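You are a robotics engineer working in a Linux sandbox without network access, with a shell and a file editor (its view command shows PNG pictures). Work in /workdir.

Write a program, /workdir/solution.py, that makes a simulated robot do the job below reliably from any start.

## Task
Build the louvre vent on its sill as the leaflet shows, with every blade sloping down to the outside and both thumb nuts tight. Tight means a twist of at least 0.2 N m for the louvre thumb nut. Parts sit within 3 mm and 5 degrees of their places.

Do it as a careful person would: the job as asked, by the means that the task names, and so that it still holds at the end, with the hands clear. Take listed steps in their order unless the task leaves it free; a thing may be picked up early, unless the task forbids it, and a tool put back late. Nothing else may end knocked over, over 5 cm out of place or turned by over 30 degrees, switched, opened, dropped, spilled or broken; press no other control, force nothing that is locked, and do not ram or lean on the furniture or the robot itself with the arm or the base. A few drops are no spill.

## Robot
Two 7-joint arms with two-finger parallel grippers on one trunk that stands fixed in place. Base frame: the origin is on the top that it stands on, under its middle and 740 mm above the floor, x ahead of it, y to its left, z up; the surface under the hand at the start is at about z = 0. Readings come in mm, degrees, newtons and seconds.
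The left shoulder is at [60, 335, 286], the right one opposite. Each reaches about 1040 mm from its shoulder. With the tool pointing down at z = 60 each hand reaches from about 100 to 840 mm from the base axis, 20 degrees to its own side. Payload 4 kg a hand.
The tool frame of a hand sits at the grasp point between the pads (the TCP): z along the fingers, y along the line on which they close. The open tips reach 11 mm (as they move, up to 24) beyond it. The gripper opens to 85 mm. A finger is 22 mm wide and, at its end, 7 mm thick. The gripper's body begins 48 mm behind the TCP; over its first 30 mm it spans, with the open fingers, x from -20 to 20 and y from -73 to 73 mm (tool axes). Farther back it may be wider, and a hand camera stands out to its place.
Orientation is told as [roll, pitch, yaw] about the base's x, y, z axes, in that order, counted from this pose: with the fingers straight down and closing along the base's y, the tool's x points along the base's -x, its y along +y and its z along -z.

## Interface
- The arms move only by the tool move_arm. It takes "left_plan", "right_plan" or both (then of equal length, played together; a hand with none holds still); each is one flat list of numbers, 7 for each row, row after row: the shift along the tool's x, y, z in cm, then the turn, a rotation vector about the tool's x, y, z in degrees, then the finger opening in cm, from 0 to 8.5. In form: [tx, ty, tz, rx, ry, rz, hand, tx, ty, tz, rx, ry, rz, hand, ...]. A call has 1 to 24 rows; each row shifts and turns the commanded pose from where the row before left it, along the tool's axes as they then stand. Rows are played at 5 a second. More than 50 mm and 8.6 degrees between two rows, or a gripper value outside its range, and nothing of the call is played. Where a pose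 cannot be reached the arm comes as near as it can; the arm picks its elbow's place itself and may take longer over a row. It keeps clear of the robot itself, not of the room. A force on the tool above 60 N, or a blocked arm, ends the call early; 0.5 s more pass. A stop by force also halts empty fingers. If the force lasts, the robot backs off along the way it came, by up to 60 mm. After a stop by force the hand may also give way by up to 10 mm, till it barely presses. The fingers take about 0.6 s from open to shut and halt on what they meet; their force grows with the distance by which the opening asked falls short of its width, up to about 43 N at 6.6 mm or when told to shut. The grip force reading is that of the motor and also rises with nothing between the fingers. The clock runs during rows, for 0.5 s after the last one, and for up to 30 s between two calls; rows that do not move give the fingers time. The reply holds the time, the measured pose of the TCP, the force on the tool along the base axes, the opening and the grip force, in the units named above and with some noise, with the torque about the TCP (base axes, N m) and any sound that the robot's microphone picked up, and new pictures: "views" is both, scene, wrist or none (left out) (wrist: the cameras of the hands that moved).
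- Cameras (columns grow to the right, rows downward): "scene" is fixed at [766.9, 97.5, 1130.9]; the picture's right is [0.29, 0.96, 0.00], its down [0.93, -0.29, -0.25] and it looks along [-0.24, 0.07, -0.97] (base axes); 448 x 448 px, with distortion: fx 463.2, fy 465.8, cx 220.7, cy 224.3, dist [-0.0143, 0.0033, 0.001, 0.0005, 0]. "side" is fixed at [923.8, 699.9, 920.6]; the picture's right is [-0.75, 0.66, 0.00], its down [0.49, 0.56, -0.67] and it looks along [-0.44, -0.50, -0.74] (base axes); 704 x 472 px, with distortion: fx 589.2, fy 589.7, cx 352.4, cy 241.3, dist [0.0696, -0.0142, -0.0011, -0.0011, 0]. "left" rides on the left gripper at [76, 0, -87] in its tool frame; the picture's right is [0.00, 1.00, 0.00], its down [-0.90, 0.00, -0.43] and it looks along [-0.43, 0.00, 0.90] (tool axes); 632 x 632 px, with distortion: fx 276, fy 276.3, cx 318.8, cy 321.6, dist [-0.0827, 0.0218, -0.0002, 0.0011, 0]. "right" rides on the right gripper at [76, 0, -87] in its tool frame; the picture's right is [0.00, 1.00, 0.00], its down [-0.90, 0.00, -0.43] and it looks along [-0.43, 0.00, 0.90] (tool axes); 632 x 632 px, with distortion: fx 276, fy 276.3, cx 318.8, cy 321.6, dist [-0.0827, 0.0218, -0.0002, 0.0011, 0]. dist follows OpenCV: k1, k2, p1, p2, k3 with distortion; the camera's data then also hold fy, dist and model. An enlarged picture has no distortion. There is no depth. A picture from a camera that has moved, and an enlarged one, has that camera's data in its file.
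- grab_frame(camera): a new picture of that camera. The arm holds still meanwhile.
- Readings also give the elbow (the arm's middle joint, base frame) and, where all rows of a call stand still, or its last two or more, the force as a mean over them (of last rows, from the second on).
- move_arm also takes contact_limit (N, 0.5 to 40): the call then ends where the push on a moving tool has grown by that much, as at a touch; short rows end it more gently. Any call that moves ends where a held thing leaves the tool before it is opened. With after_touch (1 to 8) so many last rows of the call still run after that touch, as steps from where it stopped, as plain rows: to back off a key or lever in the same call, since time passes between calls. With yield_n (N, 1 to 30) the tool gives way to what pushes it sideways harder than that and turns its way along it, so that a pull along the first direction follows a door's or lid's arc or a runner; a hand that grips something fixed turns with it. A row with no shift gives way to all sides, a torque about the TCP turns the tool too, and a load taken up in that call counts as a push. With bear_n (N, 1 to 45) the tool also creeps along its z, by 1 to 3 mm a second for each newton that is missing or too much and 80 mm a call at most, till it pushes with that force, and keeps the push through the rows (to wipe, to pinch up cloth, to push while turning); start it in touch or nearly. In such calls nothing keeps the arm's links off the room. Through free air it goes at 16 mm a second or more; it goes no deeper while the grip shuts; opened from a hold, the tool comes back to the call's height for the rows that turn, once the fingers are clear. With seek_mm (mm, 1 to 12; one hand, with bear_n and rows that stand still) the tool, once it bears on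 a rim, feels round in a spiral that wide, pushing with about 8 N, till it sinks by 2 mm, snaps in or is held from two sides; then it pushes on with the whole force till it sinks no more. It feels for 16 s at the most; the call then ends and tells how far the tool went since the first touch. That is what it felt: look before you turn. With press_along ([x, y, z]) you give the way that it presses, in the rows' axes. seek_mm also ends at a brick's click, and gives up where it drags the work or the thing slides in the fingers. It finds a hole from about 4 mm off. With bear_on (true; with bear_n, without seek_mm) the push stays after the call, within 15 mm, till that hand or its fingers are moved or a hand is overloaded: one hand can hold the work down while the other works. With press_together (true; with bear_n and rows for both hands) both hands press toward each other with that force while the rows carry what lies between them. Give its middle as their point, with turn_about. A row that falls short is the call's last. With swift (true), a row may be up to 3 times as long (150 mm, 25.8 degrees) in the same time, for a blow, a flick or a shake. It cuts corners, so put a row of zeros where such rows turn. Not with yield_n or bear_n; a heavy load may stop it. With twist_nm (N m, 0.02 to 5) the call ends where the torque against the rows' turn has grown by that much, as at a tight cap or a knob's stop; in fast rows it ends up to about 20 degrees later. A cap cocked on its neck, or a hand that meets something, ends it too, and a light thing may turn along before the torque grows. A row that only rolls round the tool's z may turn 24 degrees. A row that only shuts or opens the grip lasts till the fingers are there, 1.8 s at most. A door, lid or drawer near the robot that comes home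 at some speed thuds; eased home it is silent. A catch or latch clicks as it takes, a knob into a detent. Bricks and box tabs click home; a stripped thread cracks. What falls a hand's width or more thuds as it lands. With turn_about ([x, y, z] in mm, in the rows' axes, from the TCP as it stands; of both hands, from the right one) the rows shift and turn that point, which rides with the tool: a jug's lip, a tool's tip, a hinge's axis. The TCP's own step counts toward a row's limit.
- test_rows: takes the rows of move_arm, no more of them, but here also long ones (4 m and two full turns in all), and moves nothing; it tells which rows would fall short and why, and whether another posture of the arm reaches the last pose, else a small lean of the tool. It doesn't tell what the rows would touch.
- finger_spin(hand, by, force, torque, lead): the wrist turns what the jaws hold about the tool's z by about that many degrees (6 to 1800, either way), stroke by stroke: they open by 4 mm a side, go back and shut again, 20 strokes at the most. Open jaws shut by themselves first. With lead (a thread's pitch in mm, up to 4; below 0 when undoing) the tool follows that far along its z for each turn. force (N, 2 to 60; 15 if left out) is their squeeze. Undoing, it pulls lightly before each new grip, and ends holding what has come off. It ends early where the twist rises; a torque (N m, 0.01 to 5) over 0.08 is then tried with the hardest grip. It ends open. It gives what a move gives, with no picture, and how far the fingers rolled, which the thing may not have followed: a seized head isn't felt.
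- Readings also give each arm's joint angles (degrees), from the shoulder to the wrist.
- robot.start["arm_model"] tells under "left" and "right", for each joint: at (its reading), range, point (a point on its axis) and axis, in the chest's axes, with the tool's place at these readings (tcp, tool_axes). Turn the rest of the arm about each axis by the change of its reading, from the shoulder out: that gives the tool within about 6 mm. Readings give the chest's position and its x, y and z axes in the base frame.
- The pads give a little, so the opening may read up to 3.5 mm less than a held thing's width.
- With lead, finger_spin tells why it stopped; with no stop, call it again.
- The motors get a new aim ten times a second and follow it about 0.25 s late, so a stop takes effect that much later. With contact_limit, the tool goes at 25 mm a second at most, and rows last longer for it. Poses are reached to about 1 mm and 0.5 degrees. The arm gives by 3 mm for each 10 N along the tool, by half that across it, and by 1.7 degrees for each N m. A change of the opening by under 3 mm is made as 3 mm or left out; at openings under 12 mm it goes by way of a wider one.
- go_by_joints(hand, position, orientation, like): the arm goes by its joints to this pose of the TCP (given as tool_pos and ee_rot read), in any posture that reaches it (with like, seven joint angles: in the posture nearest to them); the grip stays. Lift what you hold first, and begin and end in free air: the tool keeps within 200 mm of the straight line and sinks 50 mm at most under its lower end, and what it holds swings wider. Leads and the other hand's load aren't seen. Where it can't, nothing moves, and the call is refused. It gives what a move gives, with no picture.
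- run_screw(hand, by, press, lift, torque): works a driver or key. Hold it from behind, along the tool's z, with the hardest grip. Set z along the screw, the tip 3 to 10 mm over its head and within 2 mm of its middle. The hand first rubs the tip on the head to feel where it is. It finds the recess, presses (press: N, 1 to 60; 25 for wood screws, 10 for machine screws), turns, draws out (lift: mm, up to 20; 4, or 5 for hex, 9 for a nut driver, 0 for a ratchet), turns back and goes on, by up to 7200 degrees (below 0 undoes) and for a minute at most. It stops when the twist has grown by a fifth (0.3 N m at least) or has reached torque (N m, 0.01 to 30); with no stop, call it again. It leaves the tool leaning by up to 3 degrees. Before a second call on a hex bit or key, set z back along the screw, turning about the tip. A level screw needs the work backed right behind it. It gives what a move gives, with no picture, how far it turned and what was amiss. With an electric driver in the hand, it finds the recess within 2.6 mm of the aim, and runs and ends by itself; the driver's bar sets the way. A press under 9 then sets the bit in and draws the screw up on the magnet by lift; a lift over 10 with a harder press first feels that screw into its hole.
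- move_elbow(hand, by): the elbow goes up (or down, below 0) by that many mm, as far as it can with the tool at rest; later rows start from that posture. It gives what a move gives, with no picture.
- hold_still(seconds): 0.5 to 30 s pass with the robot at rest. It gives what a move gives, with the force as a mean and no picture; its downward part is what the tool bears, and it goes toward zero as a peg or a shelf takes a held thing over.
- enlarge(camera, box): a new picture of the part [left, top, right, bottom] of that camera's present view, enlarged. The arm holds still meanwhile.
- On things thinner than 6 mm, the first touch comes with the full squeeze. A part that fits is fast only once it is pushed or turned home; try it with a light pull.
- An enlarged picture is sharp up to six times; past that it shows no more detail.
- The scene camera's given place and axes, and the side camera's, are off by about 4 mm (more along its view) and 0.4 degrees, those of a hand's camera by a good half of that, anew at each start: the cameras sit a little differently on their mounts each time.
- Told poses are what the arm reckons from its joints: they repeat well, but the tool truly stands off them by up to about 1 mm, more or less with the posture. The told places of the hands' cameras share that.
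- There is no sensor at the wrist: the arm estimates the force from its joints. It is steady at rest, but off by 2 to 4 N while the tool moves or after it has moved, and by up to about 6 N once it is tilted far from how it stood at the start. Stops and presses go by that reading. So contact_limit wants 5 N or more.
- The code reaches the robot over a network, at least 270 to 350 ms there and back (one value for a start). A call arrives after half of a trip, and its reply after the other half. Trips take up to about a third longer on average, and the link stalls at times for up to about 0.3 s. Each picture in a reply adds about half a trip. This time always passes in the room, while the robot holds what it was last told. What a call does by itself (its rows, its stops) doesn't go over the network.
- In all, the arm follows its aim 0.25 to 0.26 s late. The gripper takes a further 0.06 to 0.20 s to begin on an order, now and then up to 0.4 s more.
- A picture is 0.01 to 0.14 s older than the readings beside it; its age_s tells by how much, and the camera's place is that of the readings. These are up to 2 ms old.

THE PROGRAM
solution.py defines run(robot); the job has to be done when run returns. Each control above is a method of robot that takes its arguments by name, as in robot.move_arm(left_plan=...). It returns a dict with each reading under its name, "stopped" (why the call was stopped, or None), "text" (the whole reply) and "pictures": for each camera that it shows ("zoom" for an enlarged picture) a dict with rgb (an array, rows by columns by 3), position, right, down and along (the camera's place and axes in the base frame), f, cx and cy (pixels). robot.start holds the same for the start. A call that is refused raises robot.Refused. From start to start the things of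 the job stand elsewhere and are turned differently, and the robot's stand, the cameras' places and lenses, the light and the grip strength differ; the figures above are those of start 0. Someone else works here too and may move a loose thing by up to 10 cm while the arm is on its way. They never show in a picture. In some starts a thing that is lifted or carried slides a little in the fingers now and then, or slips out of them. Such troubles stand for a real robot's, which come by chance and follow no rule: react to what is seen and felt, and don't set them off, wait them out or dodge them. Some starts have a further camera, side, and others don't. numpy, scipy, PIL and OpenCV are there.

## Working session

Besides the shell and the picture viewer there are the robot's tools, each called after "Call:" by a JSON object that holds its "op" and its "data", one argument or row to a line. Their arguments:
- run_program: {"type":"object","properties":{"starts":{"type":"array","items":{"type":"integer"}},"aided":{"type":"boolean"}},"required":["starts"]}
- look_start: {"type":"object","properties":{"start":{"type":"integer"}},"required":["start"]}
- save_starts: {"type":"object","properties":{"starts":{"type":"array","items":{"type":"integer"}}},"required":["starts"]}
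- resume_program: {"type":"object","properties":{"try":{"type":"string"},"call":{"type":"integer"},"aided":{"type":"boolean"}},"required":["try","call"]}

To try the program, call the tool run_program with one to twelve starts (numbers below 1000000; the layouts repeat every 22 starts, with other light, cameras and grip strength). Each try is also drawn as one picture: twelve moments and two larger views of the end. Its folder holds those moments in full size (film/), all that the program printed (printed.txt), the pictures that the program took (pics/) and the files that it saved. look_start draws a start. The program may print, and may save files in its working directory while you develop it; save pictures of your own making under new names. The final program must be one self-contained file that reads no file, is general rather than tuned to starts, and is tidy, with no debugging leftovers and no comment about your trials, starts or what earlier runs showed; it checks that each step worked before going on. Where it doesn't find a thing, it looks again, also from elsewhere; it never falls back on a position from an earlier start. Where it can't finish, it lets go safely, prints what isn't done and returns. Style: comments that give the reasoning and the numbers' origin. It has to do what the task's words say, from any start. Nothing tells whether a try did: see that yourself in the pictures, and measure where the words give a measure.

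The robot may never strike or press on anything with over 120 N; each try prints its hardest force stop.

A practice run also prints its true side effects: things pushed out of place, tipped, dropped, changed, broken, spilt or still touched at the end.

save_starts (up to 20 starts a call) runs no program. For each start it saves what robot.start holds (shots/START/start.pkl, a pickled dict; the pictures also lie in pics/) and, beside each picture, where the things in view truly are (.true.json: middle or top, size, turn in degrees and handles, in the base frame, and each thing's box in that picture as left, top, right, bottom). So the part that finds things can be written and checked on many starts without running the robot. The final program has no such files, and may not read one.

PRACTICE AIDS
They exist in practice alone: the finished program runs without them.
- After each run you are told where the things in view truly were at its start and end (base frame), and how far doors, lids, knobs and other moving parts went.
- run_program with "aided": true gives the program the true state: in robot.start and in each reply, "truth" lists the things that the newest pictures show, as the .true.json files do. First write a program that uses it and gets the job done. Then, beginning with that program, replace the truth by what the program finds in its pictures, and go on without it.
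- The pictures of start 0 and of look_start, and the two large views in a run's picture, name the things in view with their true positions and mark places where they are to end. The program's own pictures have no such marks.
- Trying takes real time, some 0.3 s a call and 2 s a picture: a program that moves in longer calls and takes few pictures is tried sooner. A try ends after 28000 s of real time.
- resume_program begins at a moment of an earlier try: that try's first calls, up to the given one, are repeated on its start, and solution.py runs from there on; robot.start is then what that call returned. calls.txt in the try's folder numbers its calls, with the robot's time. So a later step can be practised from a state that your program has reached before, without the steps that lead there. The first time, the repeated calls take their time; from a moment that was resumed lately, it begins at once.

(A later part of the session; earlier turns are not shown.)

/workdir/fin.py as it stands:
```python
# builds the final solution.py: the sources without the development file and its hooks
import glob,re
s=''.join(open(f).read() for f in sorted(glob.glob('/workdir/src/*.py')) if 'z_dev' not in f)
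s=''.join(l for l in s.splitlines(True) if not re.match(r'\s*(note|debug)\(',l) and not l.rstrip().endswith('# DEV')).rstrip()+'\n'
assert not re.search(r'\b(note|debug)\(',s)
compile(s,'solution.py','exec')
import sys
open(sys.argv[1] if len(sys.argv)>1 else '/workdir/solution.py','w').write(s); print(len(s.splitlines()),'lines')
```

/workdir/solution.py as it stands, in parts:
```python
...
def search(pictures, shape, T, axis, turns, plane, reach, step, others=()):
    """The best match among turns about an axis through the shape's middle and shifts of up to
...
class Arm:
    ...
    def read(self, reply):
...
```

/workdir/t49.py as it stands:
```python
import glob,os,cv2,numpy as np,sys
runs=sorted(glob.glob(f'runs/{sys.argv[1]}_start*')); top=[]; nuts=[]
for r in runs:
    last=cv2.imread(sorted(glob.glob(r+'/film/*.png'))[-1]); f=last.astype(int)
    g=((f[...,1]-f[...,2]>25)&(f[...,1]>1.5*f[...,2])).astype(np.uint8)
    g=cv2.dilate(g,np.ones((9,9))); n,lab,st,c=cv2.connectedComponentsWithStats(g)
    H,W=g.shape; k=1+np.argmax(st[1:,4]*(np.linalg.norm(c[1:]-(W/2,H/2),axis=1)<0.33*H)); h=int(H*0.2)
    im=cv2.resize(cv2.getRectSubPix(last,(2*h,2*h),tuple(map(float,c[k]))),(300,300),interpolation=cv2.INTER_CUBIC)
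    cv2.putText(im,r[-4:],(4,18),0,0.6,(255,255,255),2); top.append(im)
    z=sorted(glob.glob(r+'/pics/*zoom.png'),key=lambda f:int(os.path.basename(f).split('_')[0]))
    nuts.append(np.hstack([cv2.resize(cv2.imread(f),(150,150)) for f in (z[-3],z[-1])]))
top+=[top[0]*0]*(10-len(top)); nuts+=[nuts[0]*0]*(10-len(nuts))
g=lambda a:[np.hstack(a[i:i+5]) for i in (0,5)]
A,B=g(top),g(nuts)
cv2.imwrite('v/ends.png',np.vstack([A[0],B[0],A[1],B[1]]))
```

Call:
{"op": "run_program", "data": {
  "starts": [1128,1201,1203,1205,1207,1211]
}}

```text
start 1128: the program ran to its end; ended at 3096 s after 804 calls; force stops 0; side effects: none; picture: runs/037_start1128/film.png
truly, at the start (base frame, mm): blade holder middle [298.0, -160.0, 20.0], turned 27.0 degrees; blade holder middle [458.0, 84.0, 20.0], turned 55.0 degrees; louvre blade middle [394.0, -48.0, 31.0], turned 50.0 degrees; blade holder middle [103.0, -240.0, 20.0], turned 57.0 degrees; blade holder middle [531.0, 152.0, 20.0], turned 61.0 degrees; louvre blade middle [367.0, -26.0, 31.0], turned 50.0 degrees; blade holder middle [153.0, -119.0, 20.0], turned 46.0 degrees; blade holder middle [429.0, 146.0, 20.0], turned 37.0 degrees; louvre blade middle [340.0, -4.0, 31.0], turned 50.0 degrees; blade holder middle [186.0, -172.0, 20.0], turned 7.0 degrees; blade holder middle [463.0, 205.0, 20.0], turned 40.0 degrees; louvre blade middle [313.0, 19.0, 31.0], turned 50.0 degrees; louvre head middle [469.0, 392.0, 6.0], turned 107.0 degrees; jamb channel middle [71.0, -87.0, 80.0], turned 22.0 degrees; jamb channel middle [347.0, 341.0, 80.0], turned -136.0 degrees; louvre thumb nut middle [21.0, -174.0, 8.0], turned 8.0 degrees
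truly, at the end (base frame, mm): blade holder middle [152.0, 10.0, 80.0], turned 45.0 degrees; blade holder middle [302.0, 160.0, 160.0], turned 45.0 degrees; louvre blade middle [227.0, 85.0, 161.0], turned 45.0 degrees; blade holder middle [152.0, 10.0, 40.0], turned 45.0 degrees; blade holder middle [302.0, 160.0, 40.0], turned 45.0 degrees; louvre blade middle [227.0, 85.0, 121.0], turned 45.0 degrees; blade holder middle [152.0, 10.0, 120.0], turned 45.0 degrees; blade holder middle [302.0, 160.0, 120.0], turned 45.0 degrees; louvre blade middle [226.0, 85.0, 81.0], turned 45.0 degrees; blade holder middle [152.0, 10.0, 160.0], turned 45.0 degrees; blade holder middle [302.0, 160.0, 80.0], turned 45.0 degrees; louvre blade middle [227.0, 85.0, 41.0], turned 45.0 degrees; louvre head middle [227.0, 84.0, 179.0], turned -135.0 degrees; jamb channel middle [151.0, 8.0, 100.0], turned 45.0 degrees; jamb channel middle [304.0, 161.0, 100.0], turned -135.0 degrees; louvre thumb nut middle [306.0, 164.0, 193.0], turned 126.0 degrees
                                                                                                                                                                                                                                                                                                                                                                                                                                                                                                                                                                                                                                                                                                                                                                                                                                                                                                                                                                                                                                                                                                                                                                                                                                                                                                                                                                                                      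                                                                                                                                                                                                                                                                                                                                                                                                                                                                                                                                                                                                                                                                                                                                                                                                                                                                                                                                                                           
[235] setback: it slipped out of the right hand
[424] blade: it has slid in the fingers
[554] setback: a nut is not where it was
[804] The louvre vent is built and both nuts are tight. wall 3050 cpu 214 MB 256

start 1201: the program ran to its end; ended at 2324 s after 593 calls; force stops 0; side effects: none; picture: runs/037_start1201/film.png
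truly, at the start (base frame, mm): blade holder middle [628.0, -129.0, 20.0], turned 128.0 degrees; blade holder middle [418.0, 105.0, 20.0], turned 114.0 degrees; louvre blade middle [505.0, -19.0, 31.0], turned 117.0 degrees; blade holder middle [677.0, -171.0, 20.0], turned 135.0 degrees; blade holder middle [305.0, 182.0, 20.0], turned 151.0 degrees; louvre blade middle [474.0, -35.0, 31.0], turned 117.0 degrees; blade holder middle [521.0, -297.0, 20.0], turned 168.0 degrees; blade holder middle [190.0, 36.0, 20.0], turned 111.0 degrees; louvre blade middle [443.0, -50.0, 31.0], turned 117.0 degrees; blade holder middle [573.0, -172.0, 20.0], turned 112.0 degrees; blade holder middle [282.0, 59.0, 20.0], turned 102.0 degrees; louvre blade middle [411.0, -66.0, 31.0], turned 117.0 degrees; louvre head middle [154.0, 212.0, 6.0], turned -141.0 degrees; jamb channel middle [511.0, -380.0, 80.0], turned 144.0 degrees; jamb channel middle [161.0, -40.0, 80.0], turned -73.0 degrees; louvre thumb nut middle [732.0, -298.0, 8.0], turned 99.0 degrees
truly, at the end (base frame, mm): blade holder middle [415.0, -202.0, 120.0], turned 135.0 degrees; blade holder middle [264.0, -52.0, 80.0], turned 135.0 degrees; louvre blade middle [338.0, -126.0, 161.0], turned -45.0 degrees; blade holder middle [415.0, -202.0, 40.0], turned 135.0 degrees; blade holder middle [264.0, -52.0, 40.0], turned 135.0 degrees; louvre blade middle [338.0, -126.0, 121.0], turned 135.0 degrees; blade holder middle [415.0, -202.0, 160.0], turned 135.0 degrees; blade holder middle [264.0, -52.0, 120.0], turned 135.0 degrees; louvre blade middle [339.0, -127.0, 81.0], turned 135.0 degrees; blade holder middle [415.0, -202.0, 80.0], turned 135.0 degrees; blade holder middle [264.0, -52.0, 160.0], turned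 135.0 degrees; louvre blade middle [338.0, -126.0, 41.0], turned 135.0 degrees; louvre head middle [339.0, -127.0, 179.0], turned -45.0 degrees; jamb channel middle [262.0, -51.0, 100.0], turned -45.0 degrees; jamb channel middle [416.0, -203.0, 100.0], turned 135.0 degrees; louvre thumb nut middle [260.0, -48.0, 193.0], turned 124.0 degrees
                                                                                                                                                                                                                                                                                                                                                                                                                                                                                                                                                                                                                                                                                                                                                                                                                                                                                                                                                                                                                                                                                                                                                                                                                                                                                                                                                                                                                                                                                                                                                                                                                                                                                                                                                                                                                                                                                                                                                                                                                                                                                                                                       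                                                                                                                                                                                                      
[89] DEV nut is on its head at [ 620. -260.    8.]
[108] DEV nut seen with z-axis [ 0.  0. -1.]
[137] REFUSED
[139] REFUSED
[504] setback: a nut is not where it was
[591] The louvre vent is built and both nuts are tight. wall 2506 cpu 120 MB 259

start 1203: the program ran to its end; ended at 2630 s after 668 calls; force stops 0; side effects: none; picture: runs/037_start1203/film.png
truly, at the start (base frame, mm): blade holder middle [601.0, -147.0, 20.0], turned 132.0 degrees; blade holder middle [398.0, 140.0, 20.0], turned 131.0 degrees; louvre blade middle [496.0, -6.0, 31.0], turned 134.0 degrees; blade holder middle [679.0, -203.0, 20.0], turned 122.0 degrees; blade holder middle [328.0, 191.0, 20.0], turned 121.0 degrees; louvre blade middle [471.0, -30.0, 31.0], turned 134.0 degrees; blade holder middle [519.0, -195.0, 20.0], turned 117.0 degrees; blade holder middle [181.0, 7.0, 20.0], turned 137.0 degrees; louvre blade middle [446.0, -54.0, 31.0], turned 134.0 degrees; blade holder middle [555.0, -269.0, 20.0], turned 137.0 degrees; blade holder middle [230.0, 87.0, 20.0], turned 119.0 degrees; louvre blade middle [421.0, -79.0, 31.0], turned 134.0 degrees; louvre head middle [92.0, 197.0, 6.0], turned -149.0 degrees; jamb channel middle [475.0, -331.0, 80.0], turned 102.0 degrees; jamb channel middle [127.0, 72.0, 80.0], turned -49.0 degrees; louvre thumb nut middle [734.0, -306.0, 8.0], turned 137.0 degrees
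truly, at the end (base frame, mm): blade holder middle [415.0, -203.0, 80.0], turned 135.0 degrees; blade holder middle [265.0, -52.0, 80.0], turned 135.0 degrees; louvre blade middle [339.0, -128.0, 161.0], turned 135.0 degrees; blade holder middle [414.0, -203.0, 40.0], turned 135.0 degrees; blade holder middle [265.0, -52.0, 40.0], turned 135.0 degrees; louvre blade middle [339.0, -128.0, 121.0], turned 135.0 degrees; blade holder middle [414.0, -203.0, 160.0], turned 135.0 degrees; blade holder middle [265.0, -53.0, 160.0], turned 135.0 degrees; louvre blade middle [339.0, -128.0, 81.0], turned 135.0 degrees; blade holder middle [414.0, -203.0, 120.0], turned 135.0 degrees; blade holder middle [265.0, -53.0, 120.0], turned 135.0 degrees; louvre blade middle [339.0, -128.0, 41.0], turned -45.0 degrees; louvre head middle [340.0, -128.0, 179.0], turned -45.0 degrees; jamb channel middle [263.0, -51.0, 100.0], turned -45.0 degrees; jamb channel middle [416.0, -204.0, 100.0], turned 135.0 degrees; louvre thumb nut middle [419.0, -207.0, 193.0], turned -142.0 degrees
                                                                                                                                                                                                                                                                                                                                                                                                                                                                                                                                                                                                                                                                                                                                                                                                                                                                                                                                                                                                                                                                                                                                                                                                                                                                                                                                                                    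                                                                                                                                                                                                                                                                                                                                                                                                                                                                                                                                          
[88] DEV nut is on its head at [240. 180.   8.]
[108] DEV nut seen with z-axis [ 0.  0. -1.]
[139] REFUSED
[140] REFUSED
[167] blade: it has slid in the fingers
[171] blade: it has slid in the fingers
[178] blade: it meets something on its way down
[186] blade: it meets something on its way down
[191] setback: the blade did not get to its place
[494] channel: the right hand was stopped: stopped in row 7 (right hand): the force on the tool changed by as much as was asked; the com
[532] setback: it slipped out of the right hand
[579] setback: it slipped out of the right hand
[666] The louvre vent is built and both nuts are tight. wall 2708 cpu 168 MB 253

start 1205: the program ran to its end; ended at 2514 s after 630 calls; force stops 0; side effects: none; picture: runs/037_start1205/film.png
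truly, at the start (base frame, mm): blade holder middle [500.0, -139.0, 20.0], turned 159.0 degrees; blade holder middle [360.0, 131.0, 20.0], turned 136.0 degrees; louvre blade middle [480.0, 55.0, 31.0], turned 140.0 degrees; blade holder middle [555.0, -96.0, 20.0], turned 111.0 degrees; blade holder middle [332.0, 189.0, 20.0], turned 136.0 degrees; louvre blade middle [457.0, 28.0, 31.0], turned 140.0 degrees; blade holder middle [527.0, -273.0, 20.0], turned 114.0 degrees; blade holder middle [207.0, 38.0, 20.0], turned 101.0 degrees; louvre blade middle [435.0, 1.0, 31.0], turned 140.0 degrees; blade holder middle [618.0, -135.0, 20.0], turned 117.0 degrees; blade holder middle [244.0, 109.0, 20.0], turned 106.0 degrees; louvre blade middle [412.0, -25.0, 31.0], turned 140.0 degrees; louvre head middle [130.0, 214.0, 6.0], turned -128.0 degrees; jamb channel middle [408.0, -317.0, 80.0], turned 173.0 degrees; jamb channel middle [115.0, -104.0, 80.0], turned -48.0 degrees; louvre thumb nut middle [735.0, -300.0, 8.0], turned 127.0 degrees
truly, at the end (base frame, mm): blade holder middle [414.0, -202.0, 120.0], turned 135.0 degrees; blade holder middle [265.0, -51.0, 40.0], turned 135.0 degrees; louvre blade middle [340.0, -127.0, 161.0], turned -45.0 degrees; blade holder middle [414.0, -202.0, 160.0], turned 135.0 degrees; blade holder middle [265.0, -51.0, 80.0], turned 135.0 degrees; louvre blade middle [339.0, -127.0, 121.0], turned -45.0 degrees; blade holder middle [415.0, -202.0, 40.0], turned 135.0 degrees; blade holder middle [264.0, -52.0, 120.0], turned 135.0 degrees; louvre blade middle [340.0, -127.0, 81.0], turned -45.0 degrees; blade holder middle [415.0, -202.0, 80.0], turned 135.0 degrees; blade holder middle [264.0, -52.0, 160.0], turned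 135.0 degrees; louvre blade middle [340.0, -127.0, 41.0], turned -45.0 degrees; louvre head middle [339.0, -126.0, 179.0], turned -45.0 degrees; jamb channel middle [416.0, -203.0, 100.0], turned 135.0 degrees; jamb channel middle [263.0, -50.0, 100.0], turned -45.0 degrees; louvre thumb nut middle [419.0, -206.0, 193.0], turned 104.0 degrees
                                                                                                                                                                                                                                                                                                                                                                                                                                                                                                                                                                                                                                                                                                                                                                                                                                                                                                                                                                                                                                                                                                                                                                                                                                                                                                                                                                                                                                                                                                                                                                                                                                                                                                                                                                                                                                                                                                                                                                                                                                                                                                                                      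                                                          
[74] DEV nut is on its head at [ 180. -200.    8.]
[97] DEV nut seen with z-axis [ 0.  0. -1.]
[127] REFUSED
[176] setback: a grey holder is not where it was
[284] grey holder: it has slid in the fingers
[287] grey holder: it has slid in the fingers
[296] setback: the grey holder did not get to its place
[629] The louvre vent is built and both nuts are tight. wall 2686 cpu 128 MB 263

start 1207: the program ran to its end; ended at 3064 s after 775 calls; force stops 0; side effects: none; picture: runs/037_start1207/film.png
truly, at the start (base frame, mm): blade holder middle [561.0, -75.0, 20.0], turned 159.0 degrees; blade holder middle [340.0, 137.0, 20.0], turned 138.0 degrees; louvre blade middle [456.0, 49.0, 31.0], turned 151.0 degrees; blade holder middle [630.0, -121.0, 20.0], turned 168.0 degrees; blade holder middle [279.0, 178.0, 20.0], turned 138.0 degrees; louvre blade middle [439.0, 18.0, 31.0], turned 151.0 degrees; blade holder middle [555.0, -182.0, 20.0], turned 160.0 degrees; blade holder middle [296.0, 60.0, 20.0], turned 112.0 degrees; louvre blade middle [421.0, -13.0, 31.0], turned 151.0 degrees; blade holder middle [652.0, -196.0, 20.0], turned 115.0 degrees; blade holder middle [241.0, 93.0, 20.0], turned 120.0 degrees; louvre blade middle [404.0, -43.0, 31.0], turned 151.0 degrees; louvre head middle [159.0, 195.0, 6.0], turned -138.0 degrees; jamb channel middle [502.0, -317.0, 80.0], turned 133.0 degrees; jamb channel middle [151.0, -71.0, 80.0], turned -52.0 degrees; louvre thumb nut middle [741.0, -276.0, 8.0], turned 122.0 degrees
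truly, at the end (base frame, mm): blade holder middle [414.0, -202.0, 160.0], turned 135.0 degrees; blade holder middle [264.0, -52.0, 40.0], turned 135.0 degrees; louvre blade middle [339.0, -127.0, 161.0], turned -45.0 degrees; blade holder middle [414.0, -202.0, 80.0], turned 135.0 degrees; blade holder middle [264.0, -52.0, 120.0], turned 135.0 degrees; louvre blade middle [339.0, -127.0, 121.0], turned -45.0 degrees; blade holder middle [414.0, -202.0, 40.0], turned 135.0 degrees; blade holder middle [264.0, -52.0, 160.0], turned 135.0 degrees; louvre blade middle [339.0, -128.0, 81.0], turned -45.0 degrees; blade holder middle [414.0, -202.0, 120.0], turned 135.0 degrees; blade holder middle [264.0, -52.0, 80.0], turned 135.0 degrees; louvre blade middle [340.0, -128.0, 41.0], turned -45.0 degrees; louvre head middle [338.0, -127.0, 179.0], turned -45.0 degrees; jamb channel middle [262.0, -51.0, 100.0], turned -45.0 degrees; jamb channel middle [416.0, -203.0, 100.0], turned 135.0 degrees; louvre thumb nut middle [418.0, -206.0, 193.0], turned 6.0 degrees
                                                                                                                                                                                                                                                                                                                                                                                                                                                                                                                                                                                                                                                                                                                                                                                                                                                                                                                                                                                                                                                                                                                                                                                                                                                                                                                                                                       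                                                                                                                                                                                                                                                                                                                                                                                                                                                                                                                                                                                                                                                                                                                             
[308] black holder: it has slid in the fingers
[312] black holder: it has slid in the fingers
[321] setback: the black holder did not get to its place
[407] black holder: it has slid in the fingers
[411] black holder: it has slid in the fingers
[420] setback: the black holder did not get to its place
[639] setback: it slipped out of the right hand
[683] setback: it slipped out of the right hand
[775] The louvre vent is built and both nuts are tight. wall 3032 cpu 226 MB 254

start 1211: the program ran to its end; ended at 2803 s after 676 calls; force stops 0; side effects: none; picture: runs/037_start1211/film.png
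truly, at the start (base frame, mm): blade holder middle [574.0, -108.0, 20.0], turned 99.0 degrees; blade holder middle [353.0, 153.0, 20.0], turned 165.0 degrees; louvre blade middle [475.0, 4.0, 31.0], turned 135.0 degrees; blade holder middle [673.0, -238.0, 20.0], turned 133.0 degrees; blade holder middle [271.0, 207.0, 20.0], turned 136.0 degrees; louvre blade middle [450.0, -21.0, 31.0], turned 135.0 degrees; blade holder middle [524.0, -241.0, 20.0], turned 141.0 degrees; blade holder middle [218.0, 53.0, 20.0], turned 148.0 degrees; louvre blade middle [426.0, -46.0, 31.0], turned 135.0 degrees; blade holder middle [592.0, -289.0, 20.0], turned 128.0 degrees; blade holder middle [253.0, 140.0, 20.0], turned 146.0 degrees; louvre blade middle [401.0, -71.0, 31.0], turned 135.0 degrees; louvre head middle [172.0, 211.0, 6.0], turned -131.0 degrees; jamb channel middle [464.0, -302.0, 80.0], turned 102.0 degrees; jamb channel middle [141.0, -53.0, 80.0], turned -75.0 degrees; louvre thumb nut middle [745.0, -304.0, 8.0], turned 142.0 degrees
truly, at the end (base frame, mm): blade holder middle [414.0, -202.0, 160.0], turned 135.0 degrees; blade holder middle [264.0, -52.0, 40.0], turned 135.0 degrees; louvre blade middle [340.0, -127.0, 161.0], turned -45.0 degrees; blade holder middle [415.0, -202.0, 80.0], turned 135.0 degrees; blade holder middle [264.0, -52.0, 120.0], turned 135.0 degrees; louvre blade middle [339.0, -127.0, 121.0], turned -45.0 degrees; blade holder middle [414.0, -202.0, 120.0], turned 135.0 degrees; blade holder middle [264.0, -52.0, 160.0], turned 135.0 degrees; louvre blade middle [339.0, -127.0, 81.0], turned -45.0 degrees; blade holder middle [415.0, -202.0, 40.0], turned 135.0 degrees; blade holder middle [264.0, -52.0, 80.0], turned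 135.0 degrees; louvre blade middle [339.0, -127.0, 41.0], turned -45.0 degrees; louvre head middle [339.0, -127.0, 179.0], turned -45.0 degrees; jamb channel middle [263.0, -50.0, 100.0], turned -45.0 degrees; jamb channel middle [416.0, -203.0, 100.0], turned 135.0 degrees; louvre thumb nut middle [418.0, -206.0, 193.0], turned -167.0 degrees
                                                                                                                                                                                                                                                                                                                                                                                                                                                                                                                                                                                                                                                                                                                                                                                                                                                                                                                                                                                                                                                                                                                                                                                                                                                                                                                                                                                                                                                                                                                                                                                                                                                                                                                                                                                                                                                                                                                                                                                                                                                                                                                                     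                                                                                                                              
[70] setback: it slipped out of the right hand
[91] DEV nut is on its head at [ 553. -456.    8.]
[111] DEV nut seen with z-axis [ 0.  0. -1.]
[281] setback: it slipped out of the right hand
[568] setback: it slipped out of the right hand
[676] The louvre vent is built and both nuts are tight. wall 2816 cpu 218 MB 300
```

```bash
cd /workdir && python3 fin.py && cp solution.py final_0610.py && diff final_0250.py final_0610.py; sed 's/for i in (0,5)\]/for i in (0,5)]/; s/^g=lambda/top+=[top[0]*0]*(10-len(top)); nuts+=[nuts[0]*0]*(10-len(nuts))\ng=lambda/' -i t49.py && python3 t49.py 037; for s in 1201 1203 1205 1211; do echo == $s; grep -E "PLAN \('nut'|tightened" runs/037_start$s/printed.txt | cut -c1-130; done
```

```text
2370 lines
852a853,863
> def way_up(pictures, T, others):
>     """A nut that lies on a face: this pose or the one turned over, and the share of its edges found.
>     The collar is too faint for match to tell them apart.  But with each picture fitted by itself,
>     the right pose has 0.8 or more of its edges found, the wrong one 0.72 at the most."""
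>     shape, fits = SHAPES['nut'], []
>     for U in (T, T @ pose(shape.middle) @ turn(X, 180) @ pose(-shape.middle)):
>         starts = [home_in([p], shape, U, Z, (X, Y), 4, 0, others, 0.3)[1] for p in pictures]
>         fits.append((U, np.mean([refine([p], shape, S, (1, 1, 4, 0, 0, 0), 1, others)[1] for p, S in zip(pictures, starts)])))
>     return max(fits, key=lambda f: f[1])
> 
> 
1807a1819,1820
>         if spins_freely(part.kind, T):
>             T, share = way_up(pictures, T, others)
== 1201
    PLAN ('nut', 1, 0) nut True right 0.87 lean 0.0 0.0 [ 733.66 -298.17    8.  ]
    PLAN ('nut', -1, 0) nut False right 0.17 lean 60.0 30.0 [ 620.  -258.6    8. ]
    PLAN ('nut', -1, 0) nut False right 0.62 lean 45.0 45.0 [ 620.  -280.    13.6]
    PLAN ('nut', -1, 0) nut True right 0.96 lean 0.0 0.0 [ 720. -300.    8.]
    PLAN ('nut', -1, 0) nut True right 0.88 lean 0.0 0.0 [ 705.06 -354.09    8.  ]
    tightened 184.14
    tightened 184.63
    tightened 184.57
== 1203
    PLAN ('nut', 1, 0) nut True right 0.95 lean 0.0 0.0 [ 691.9 -264.3    8. ]
    PLAN ('nut', 1, 0) nut True right 0.94 lean 0.0 0.0 [ 692.04 -264.43    8.  ]
    PLAN ('nut', -1, 0) nut False right 0.17 lean 60.0 30.0 [239.33 179.6    8.  ]
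    PLAN ('nut', -1, 0) nut True right 1.0 lean 0.0 0.0 [ 633.   -342.35    8.  ]
    tightened 184.88
    tightened 184.31
    tightened 184.63
== 1205
    PLAN ('nut', 1, 0) nut True right 1.0 lean 0.0 0.0 [ 626.55 -376.      8.  ]
    PLAN ('nut', -1, 0) nut False right 0.17 lean 60.0 30.0 [ 180.   -199.67    8.  ]
    PLAN ('nut', -1, 0) nut False right 0.62 lean 45.0 45.0 [ 600.  -400.    13.6]
    PLAN ('nut', -1, 0) nut True right 0.96 lean 0.0 0.0 [ 720. -300.    8.]
    tightened 184.05
    tightened 185.0
    tightened 183.89
== 1211
    PLAN ('nut', 1, 0) nut True right 1.0 lean 0.0 0.0 [ 570.79 -413.18    8.  ]
    PLAN ('nut', -1, 0) nut False right 0.31 lean 0.0 0.0 [ 552.44 -455.93    8.  ]
    PLAN ('nut', -1, 0) nut False right 0.17 lean 60.0 30.0 [ 740. -300.    8.]
    PLAN ('nut', -1, 0) nut False right 0.59 lean 45.0 45.0 [ 620.  -300.    13.6]
    PLAN ('nut', -1, 0) nut False right 0.59 lean 45.0 45.0 [ 623.22 -298.47   13.6 ]
    PLAN ('nut', -1, 0) nut True right 0.87 lean 0.0 0.0 [ 740. -300.    8.]
    tightened 185.48
    tightened 185.44
    tightened 185.49
```

View /workdir/v/ends.png

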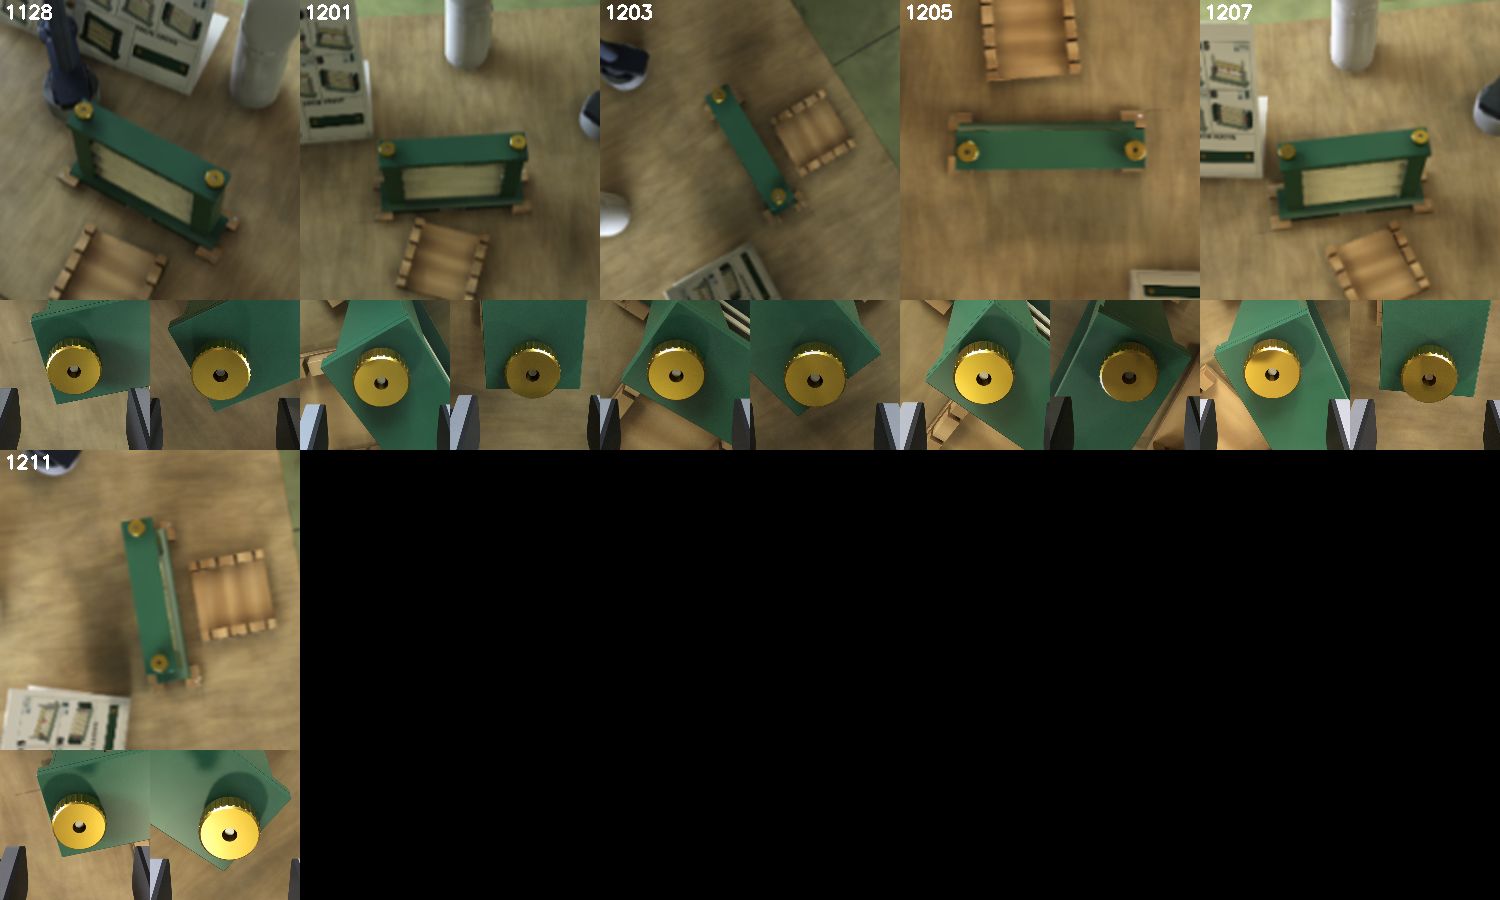

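```bash
cd /workdir && cat > t58.py <<'E'
import glob,re,collections
tot=collections.Counter(); sl=collections.Counter()
for f in sorted(glob.glob('runs/02[167]_*/printed.txt')+glob.glob('runs/03[17]_*/printed.txt')):
    t=open(f).read().split(' '*2000)[0]; L=t.splitlines(); kind=None; ev=[]; n=collections.Counter()
    for i,l in enumerate(L):
        if m:=re.search(r"PLAN \(.*?\) (.*?) (True|False)",l): kind=m[1]; n[kind.split()[-1]]+=1
        if 'left the tool' in l and l.startswith('#') and kind:
            prev=[x for x in L[:i] if x.startswith('#') and ' gap ' in x][-1]
            z=re.search(r'\} \[([^\]]*)\]',l)[1].split(',')[2]
            ev.append((kind.split()[-1],l.split()[2][:4],round(float(z)),re.search(r'gap (\S+) (\S+)',prev)[2],sum(n.values())))
    if ev:
        print(f.split('/')[1],ev); tot+=n; sl+=collections.Counter(e[0] for e in ev)
print(tot,sl)
E
python3 t58.py; awk '/^#[0-9]/{n=substr($1,2)+0} n>=488&&n<=502' runs/037_start1203/printed.txt | grep -v "^\[" | cut -c1-190 | head -30; awk '{print length}' solution.py | sort -n | tail -5
```

```text
021_start249 [('blade', 'move', 140, '32.3', 3)]
021_start254 [('channel', 'move', 352, '32.8', 11)]
021_start257 [('nut', 'move', 68, '19.6', 18)]
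026_start440 [('head', 'move', 86, '25.1', 17)]
026_start446 [('holder', 'move', 85, '22.0', 2)]
026_start457 [('channel', 'move', 217, '20.1', 18), ('nut', 'move', 50, '22.5', 23)]
027_start661 [('nut', 'move', 52, '43.1', 17)]
027_start662 [('channel', 'move', 199, '33.5', 13)]
027_start664 [('nut', 'move', 48, '26.4', 17)]
027_start667 [('holder', 'move', 166, '31.2', 5)]
031_start887 [('channel', 'move', 328, '29.7', 14), ('head', 'move', 70, '29.3', 21), ('head', 'move', 182, '29.5', 22), ('nut', 'move', 219, '23.7', 24)]
031_start894 [('holder', 'go_b', 273, '23.5', 3)]
037_start1203 [('nut', 'move', 56, '22.9', 18), ('nut', 'go_b', 262, '20.7', 20)]
037_start1207 [('nut', 'go_b', 283, '27.5', 21), ('nut', 'go_b', 264, '27.6', 23)]
037_start1211 [('holder', 'move', 86, '22.9', 8), ('nut', 'move', 51, '22.7', 22)]
Counter({'holder': 141, 'blade': 67, 'nut': 34, 'channel': 28, 'head': 15}) Counter({'nut': 10, 'channel': 4, 'holder': 4, 'head': 3, 'blade': 1})
#488 1634s move_arm right {'contact_limit': 14} [124.6, 75.2, 152.4] [-0.2, 0.1, -49.1] F [1.1, -0.2, 0.4] M [-0.02, 0.12, -0.02] gap 61.6 0.1 
#489 1635s move_arm right {} [124.3, 75.1, 152.8] [0.1, 0.0, -49.1] F [0.2, -0.5, 0.1] M [-0.05, 0.05, 0.07] gap 45.2 22.9 
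#490 1645s move_arm right {'contact_limit': 14} [124.2, 75.2, 385.6] [0.1, 0.0, -49.1] F [0.6, -0.2, -0.7] M [-0.02, 0.08, -0.04] gap 45.2 22.7 
#491 1652s go_by_joints right {'dq': 1} [442.3, -229.9, 385.2] [0.0, -0.1, 135.1] F [0.7, 2.4, -1.7] M [-0.42, 0.08, 0.06] gap 45.2 22.8 
#492 grab_frame right
    frame 0.8 [-0.48  0.61 -0.46  0.06  0.03 -0.  ]
#493 enlarge right
    held channel 5 0.99 [-0.8   0.15  4.83 -0.44  0.41 -0.03]
#494 1663s move_arm right {'contact_limit': 14} [444.2, -233.1, 183.6] [-0.2, -0.5, 134.7] F [0.5, -0.9, 2.0] M [0.13, 0.09, -0.04] gap 45.2 23.2 stopped in row 7 (right hand): the force on 
channel: the right hand was stopped: stopped in row 7 (right hand): the force on the tool changed by as much as was asked; the commanded pose now lies on the row's line, as far along as the 
#495 1672s move_arm right {'contact_limit': 14} [440.4, -229.1, 385.1] [-0.2, -0.2, 135.0] F [0.4, 0.7, -2.5] M [-0.15, -0.01, -0.05] gap 45.2 22.6 
#496 1673s go_by_joints right {'dq': 1} [441.8, -230.0, 384.4] [-0.1, -0.2, 135.0] F [1.3, 0.0, -1.1] M [-0.02, 0.15, -0.08] gap 45.2 22.7 
#497 grab_frame right
    frame 0.77 [ 0.38  0.08  0.08  0.02 -0.05 -0.  ]
#498 enlarge right
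    held channel 5 0.99 [-0.91  0.17 11.1  -0.37  0.2   0.08]
#499 1683s move_arm right {'contact_limit': 14} [443.6, -232.0, 184.4] [-0.1, -0.2, 135.0] F [0.2, 0.0, -0.9] M [-0.11, 0.01, 0.02] gap 45.2 23.1 
#500 1688s move_arm right {'contact_limit': 10} [418.3, -206.7, 183.8] [-0.2, 0.0, 134.9] F [2.4, -2.6, -0.8] M [-0.15, 0.1, 0.03] gap 45.2 23.1 
#501 1690s move_arm right {'contact_limit': 8} [418.4, -206.6, 183.6] [-0.2, 0.0, 134.9] F [1.5, -2.2, 5.1] M [-0.21, 0.19, 0.05] gap 45.2 23.0 
    at seat [-0.56  0.05  1.45  0.15  0.25 -0.17]
#502 1691s move_arm right {} [418.5, -206.6, 183.6] [-0.2, -0.1, 135.0] F [1.5, 0.4, -0.1] M [-0.13, 0.24, 0.07] gap 61.6 0.0 
125
125
125
125
126
```

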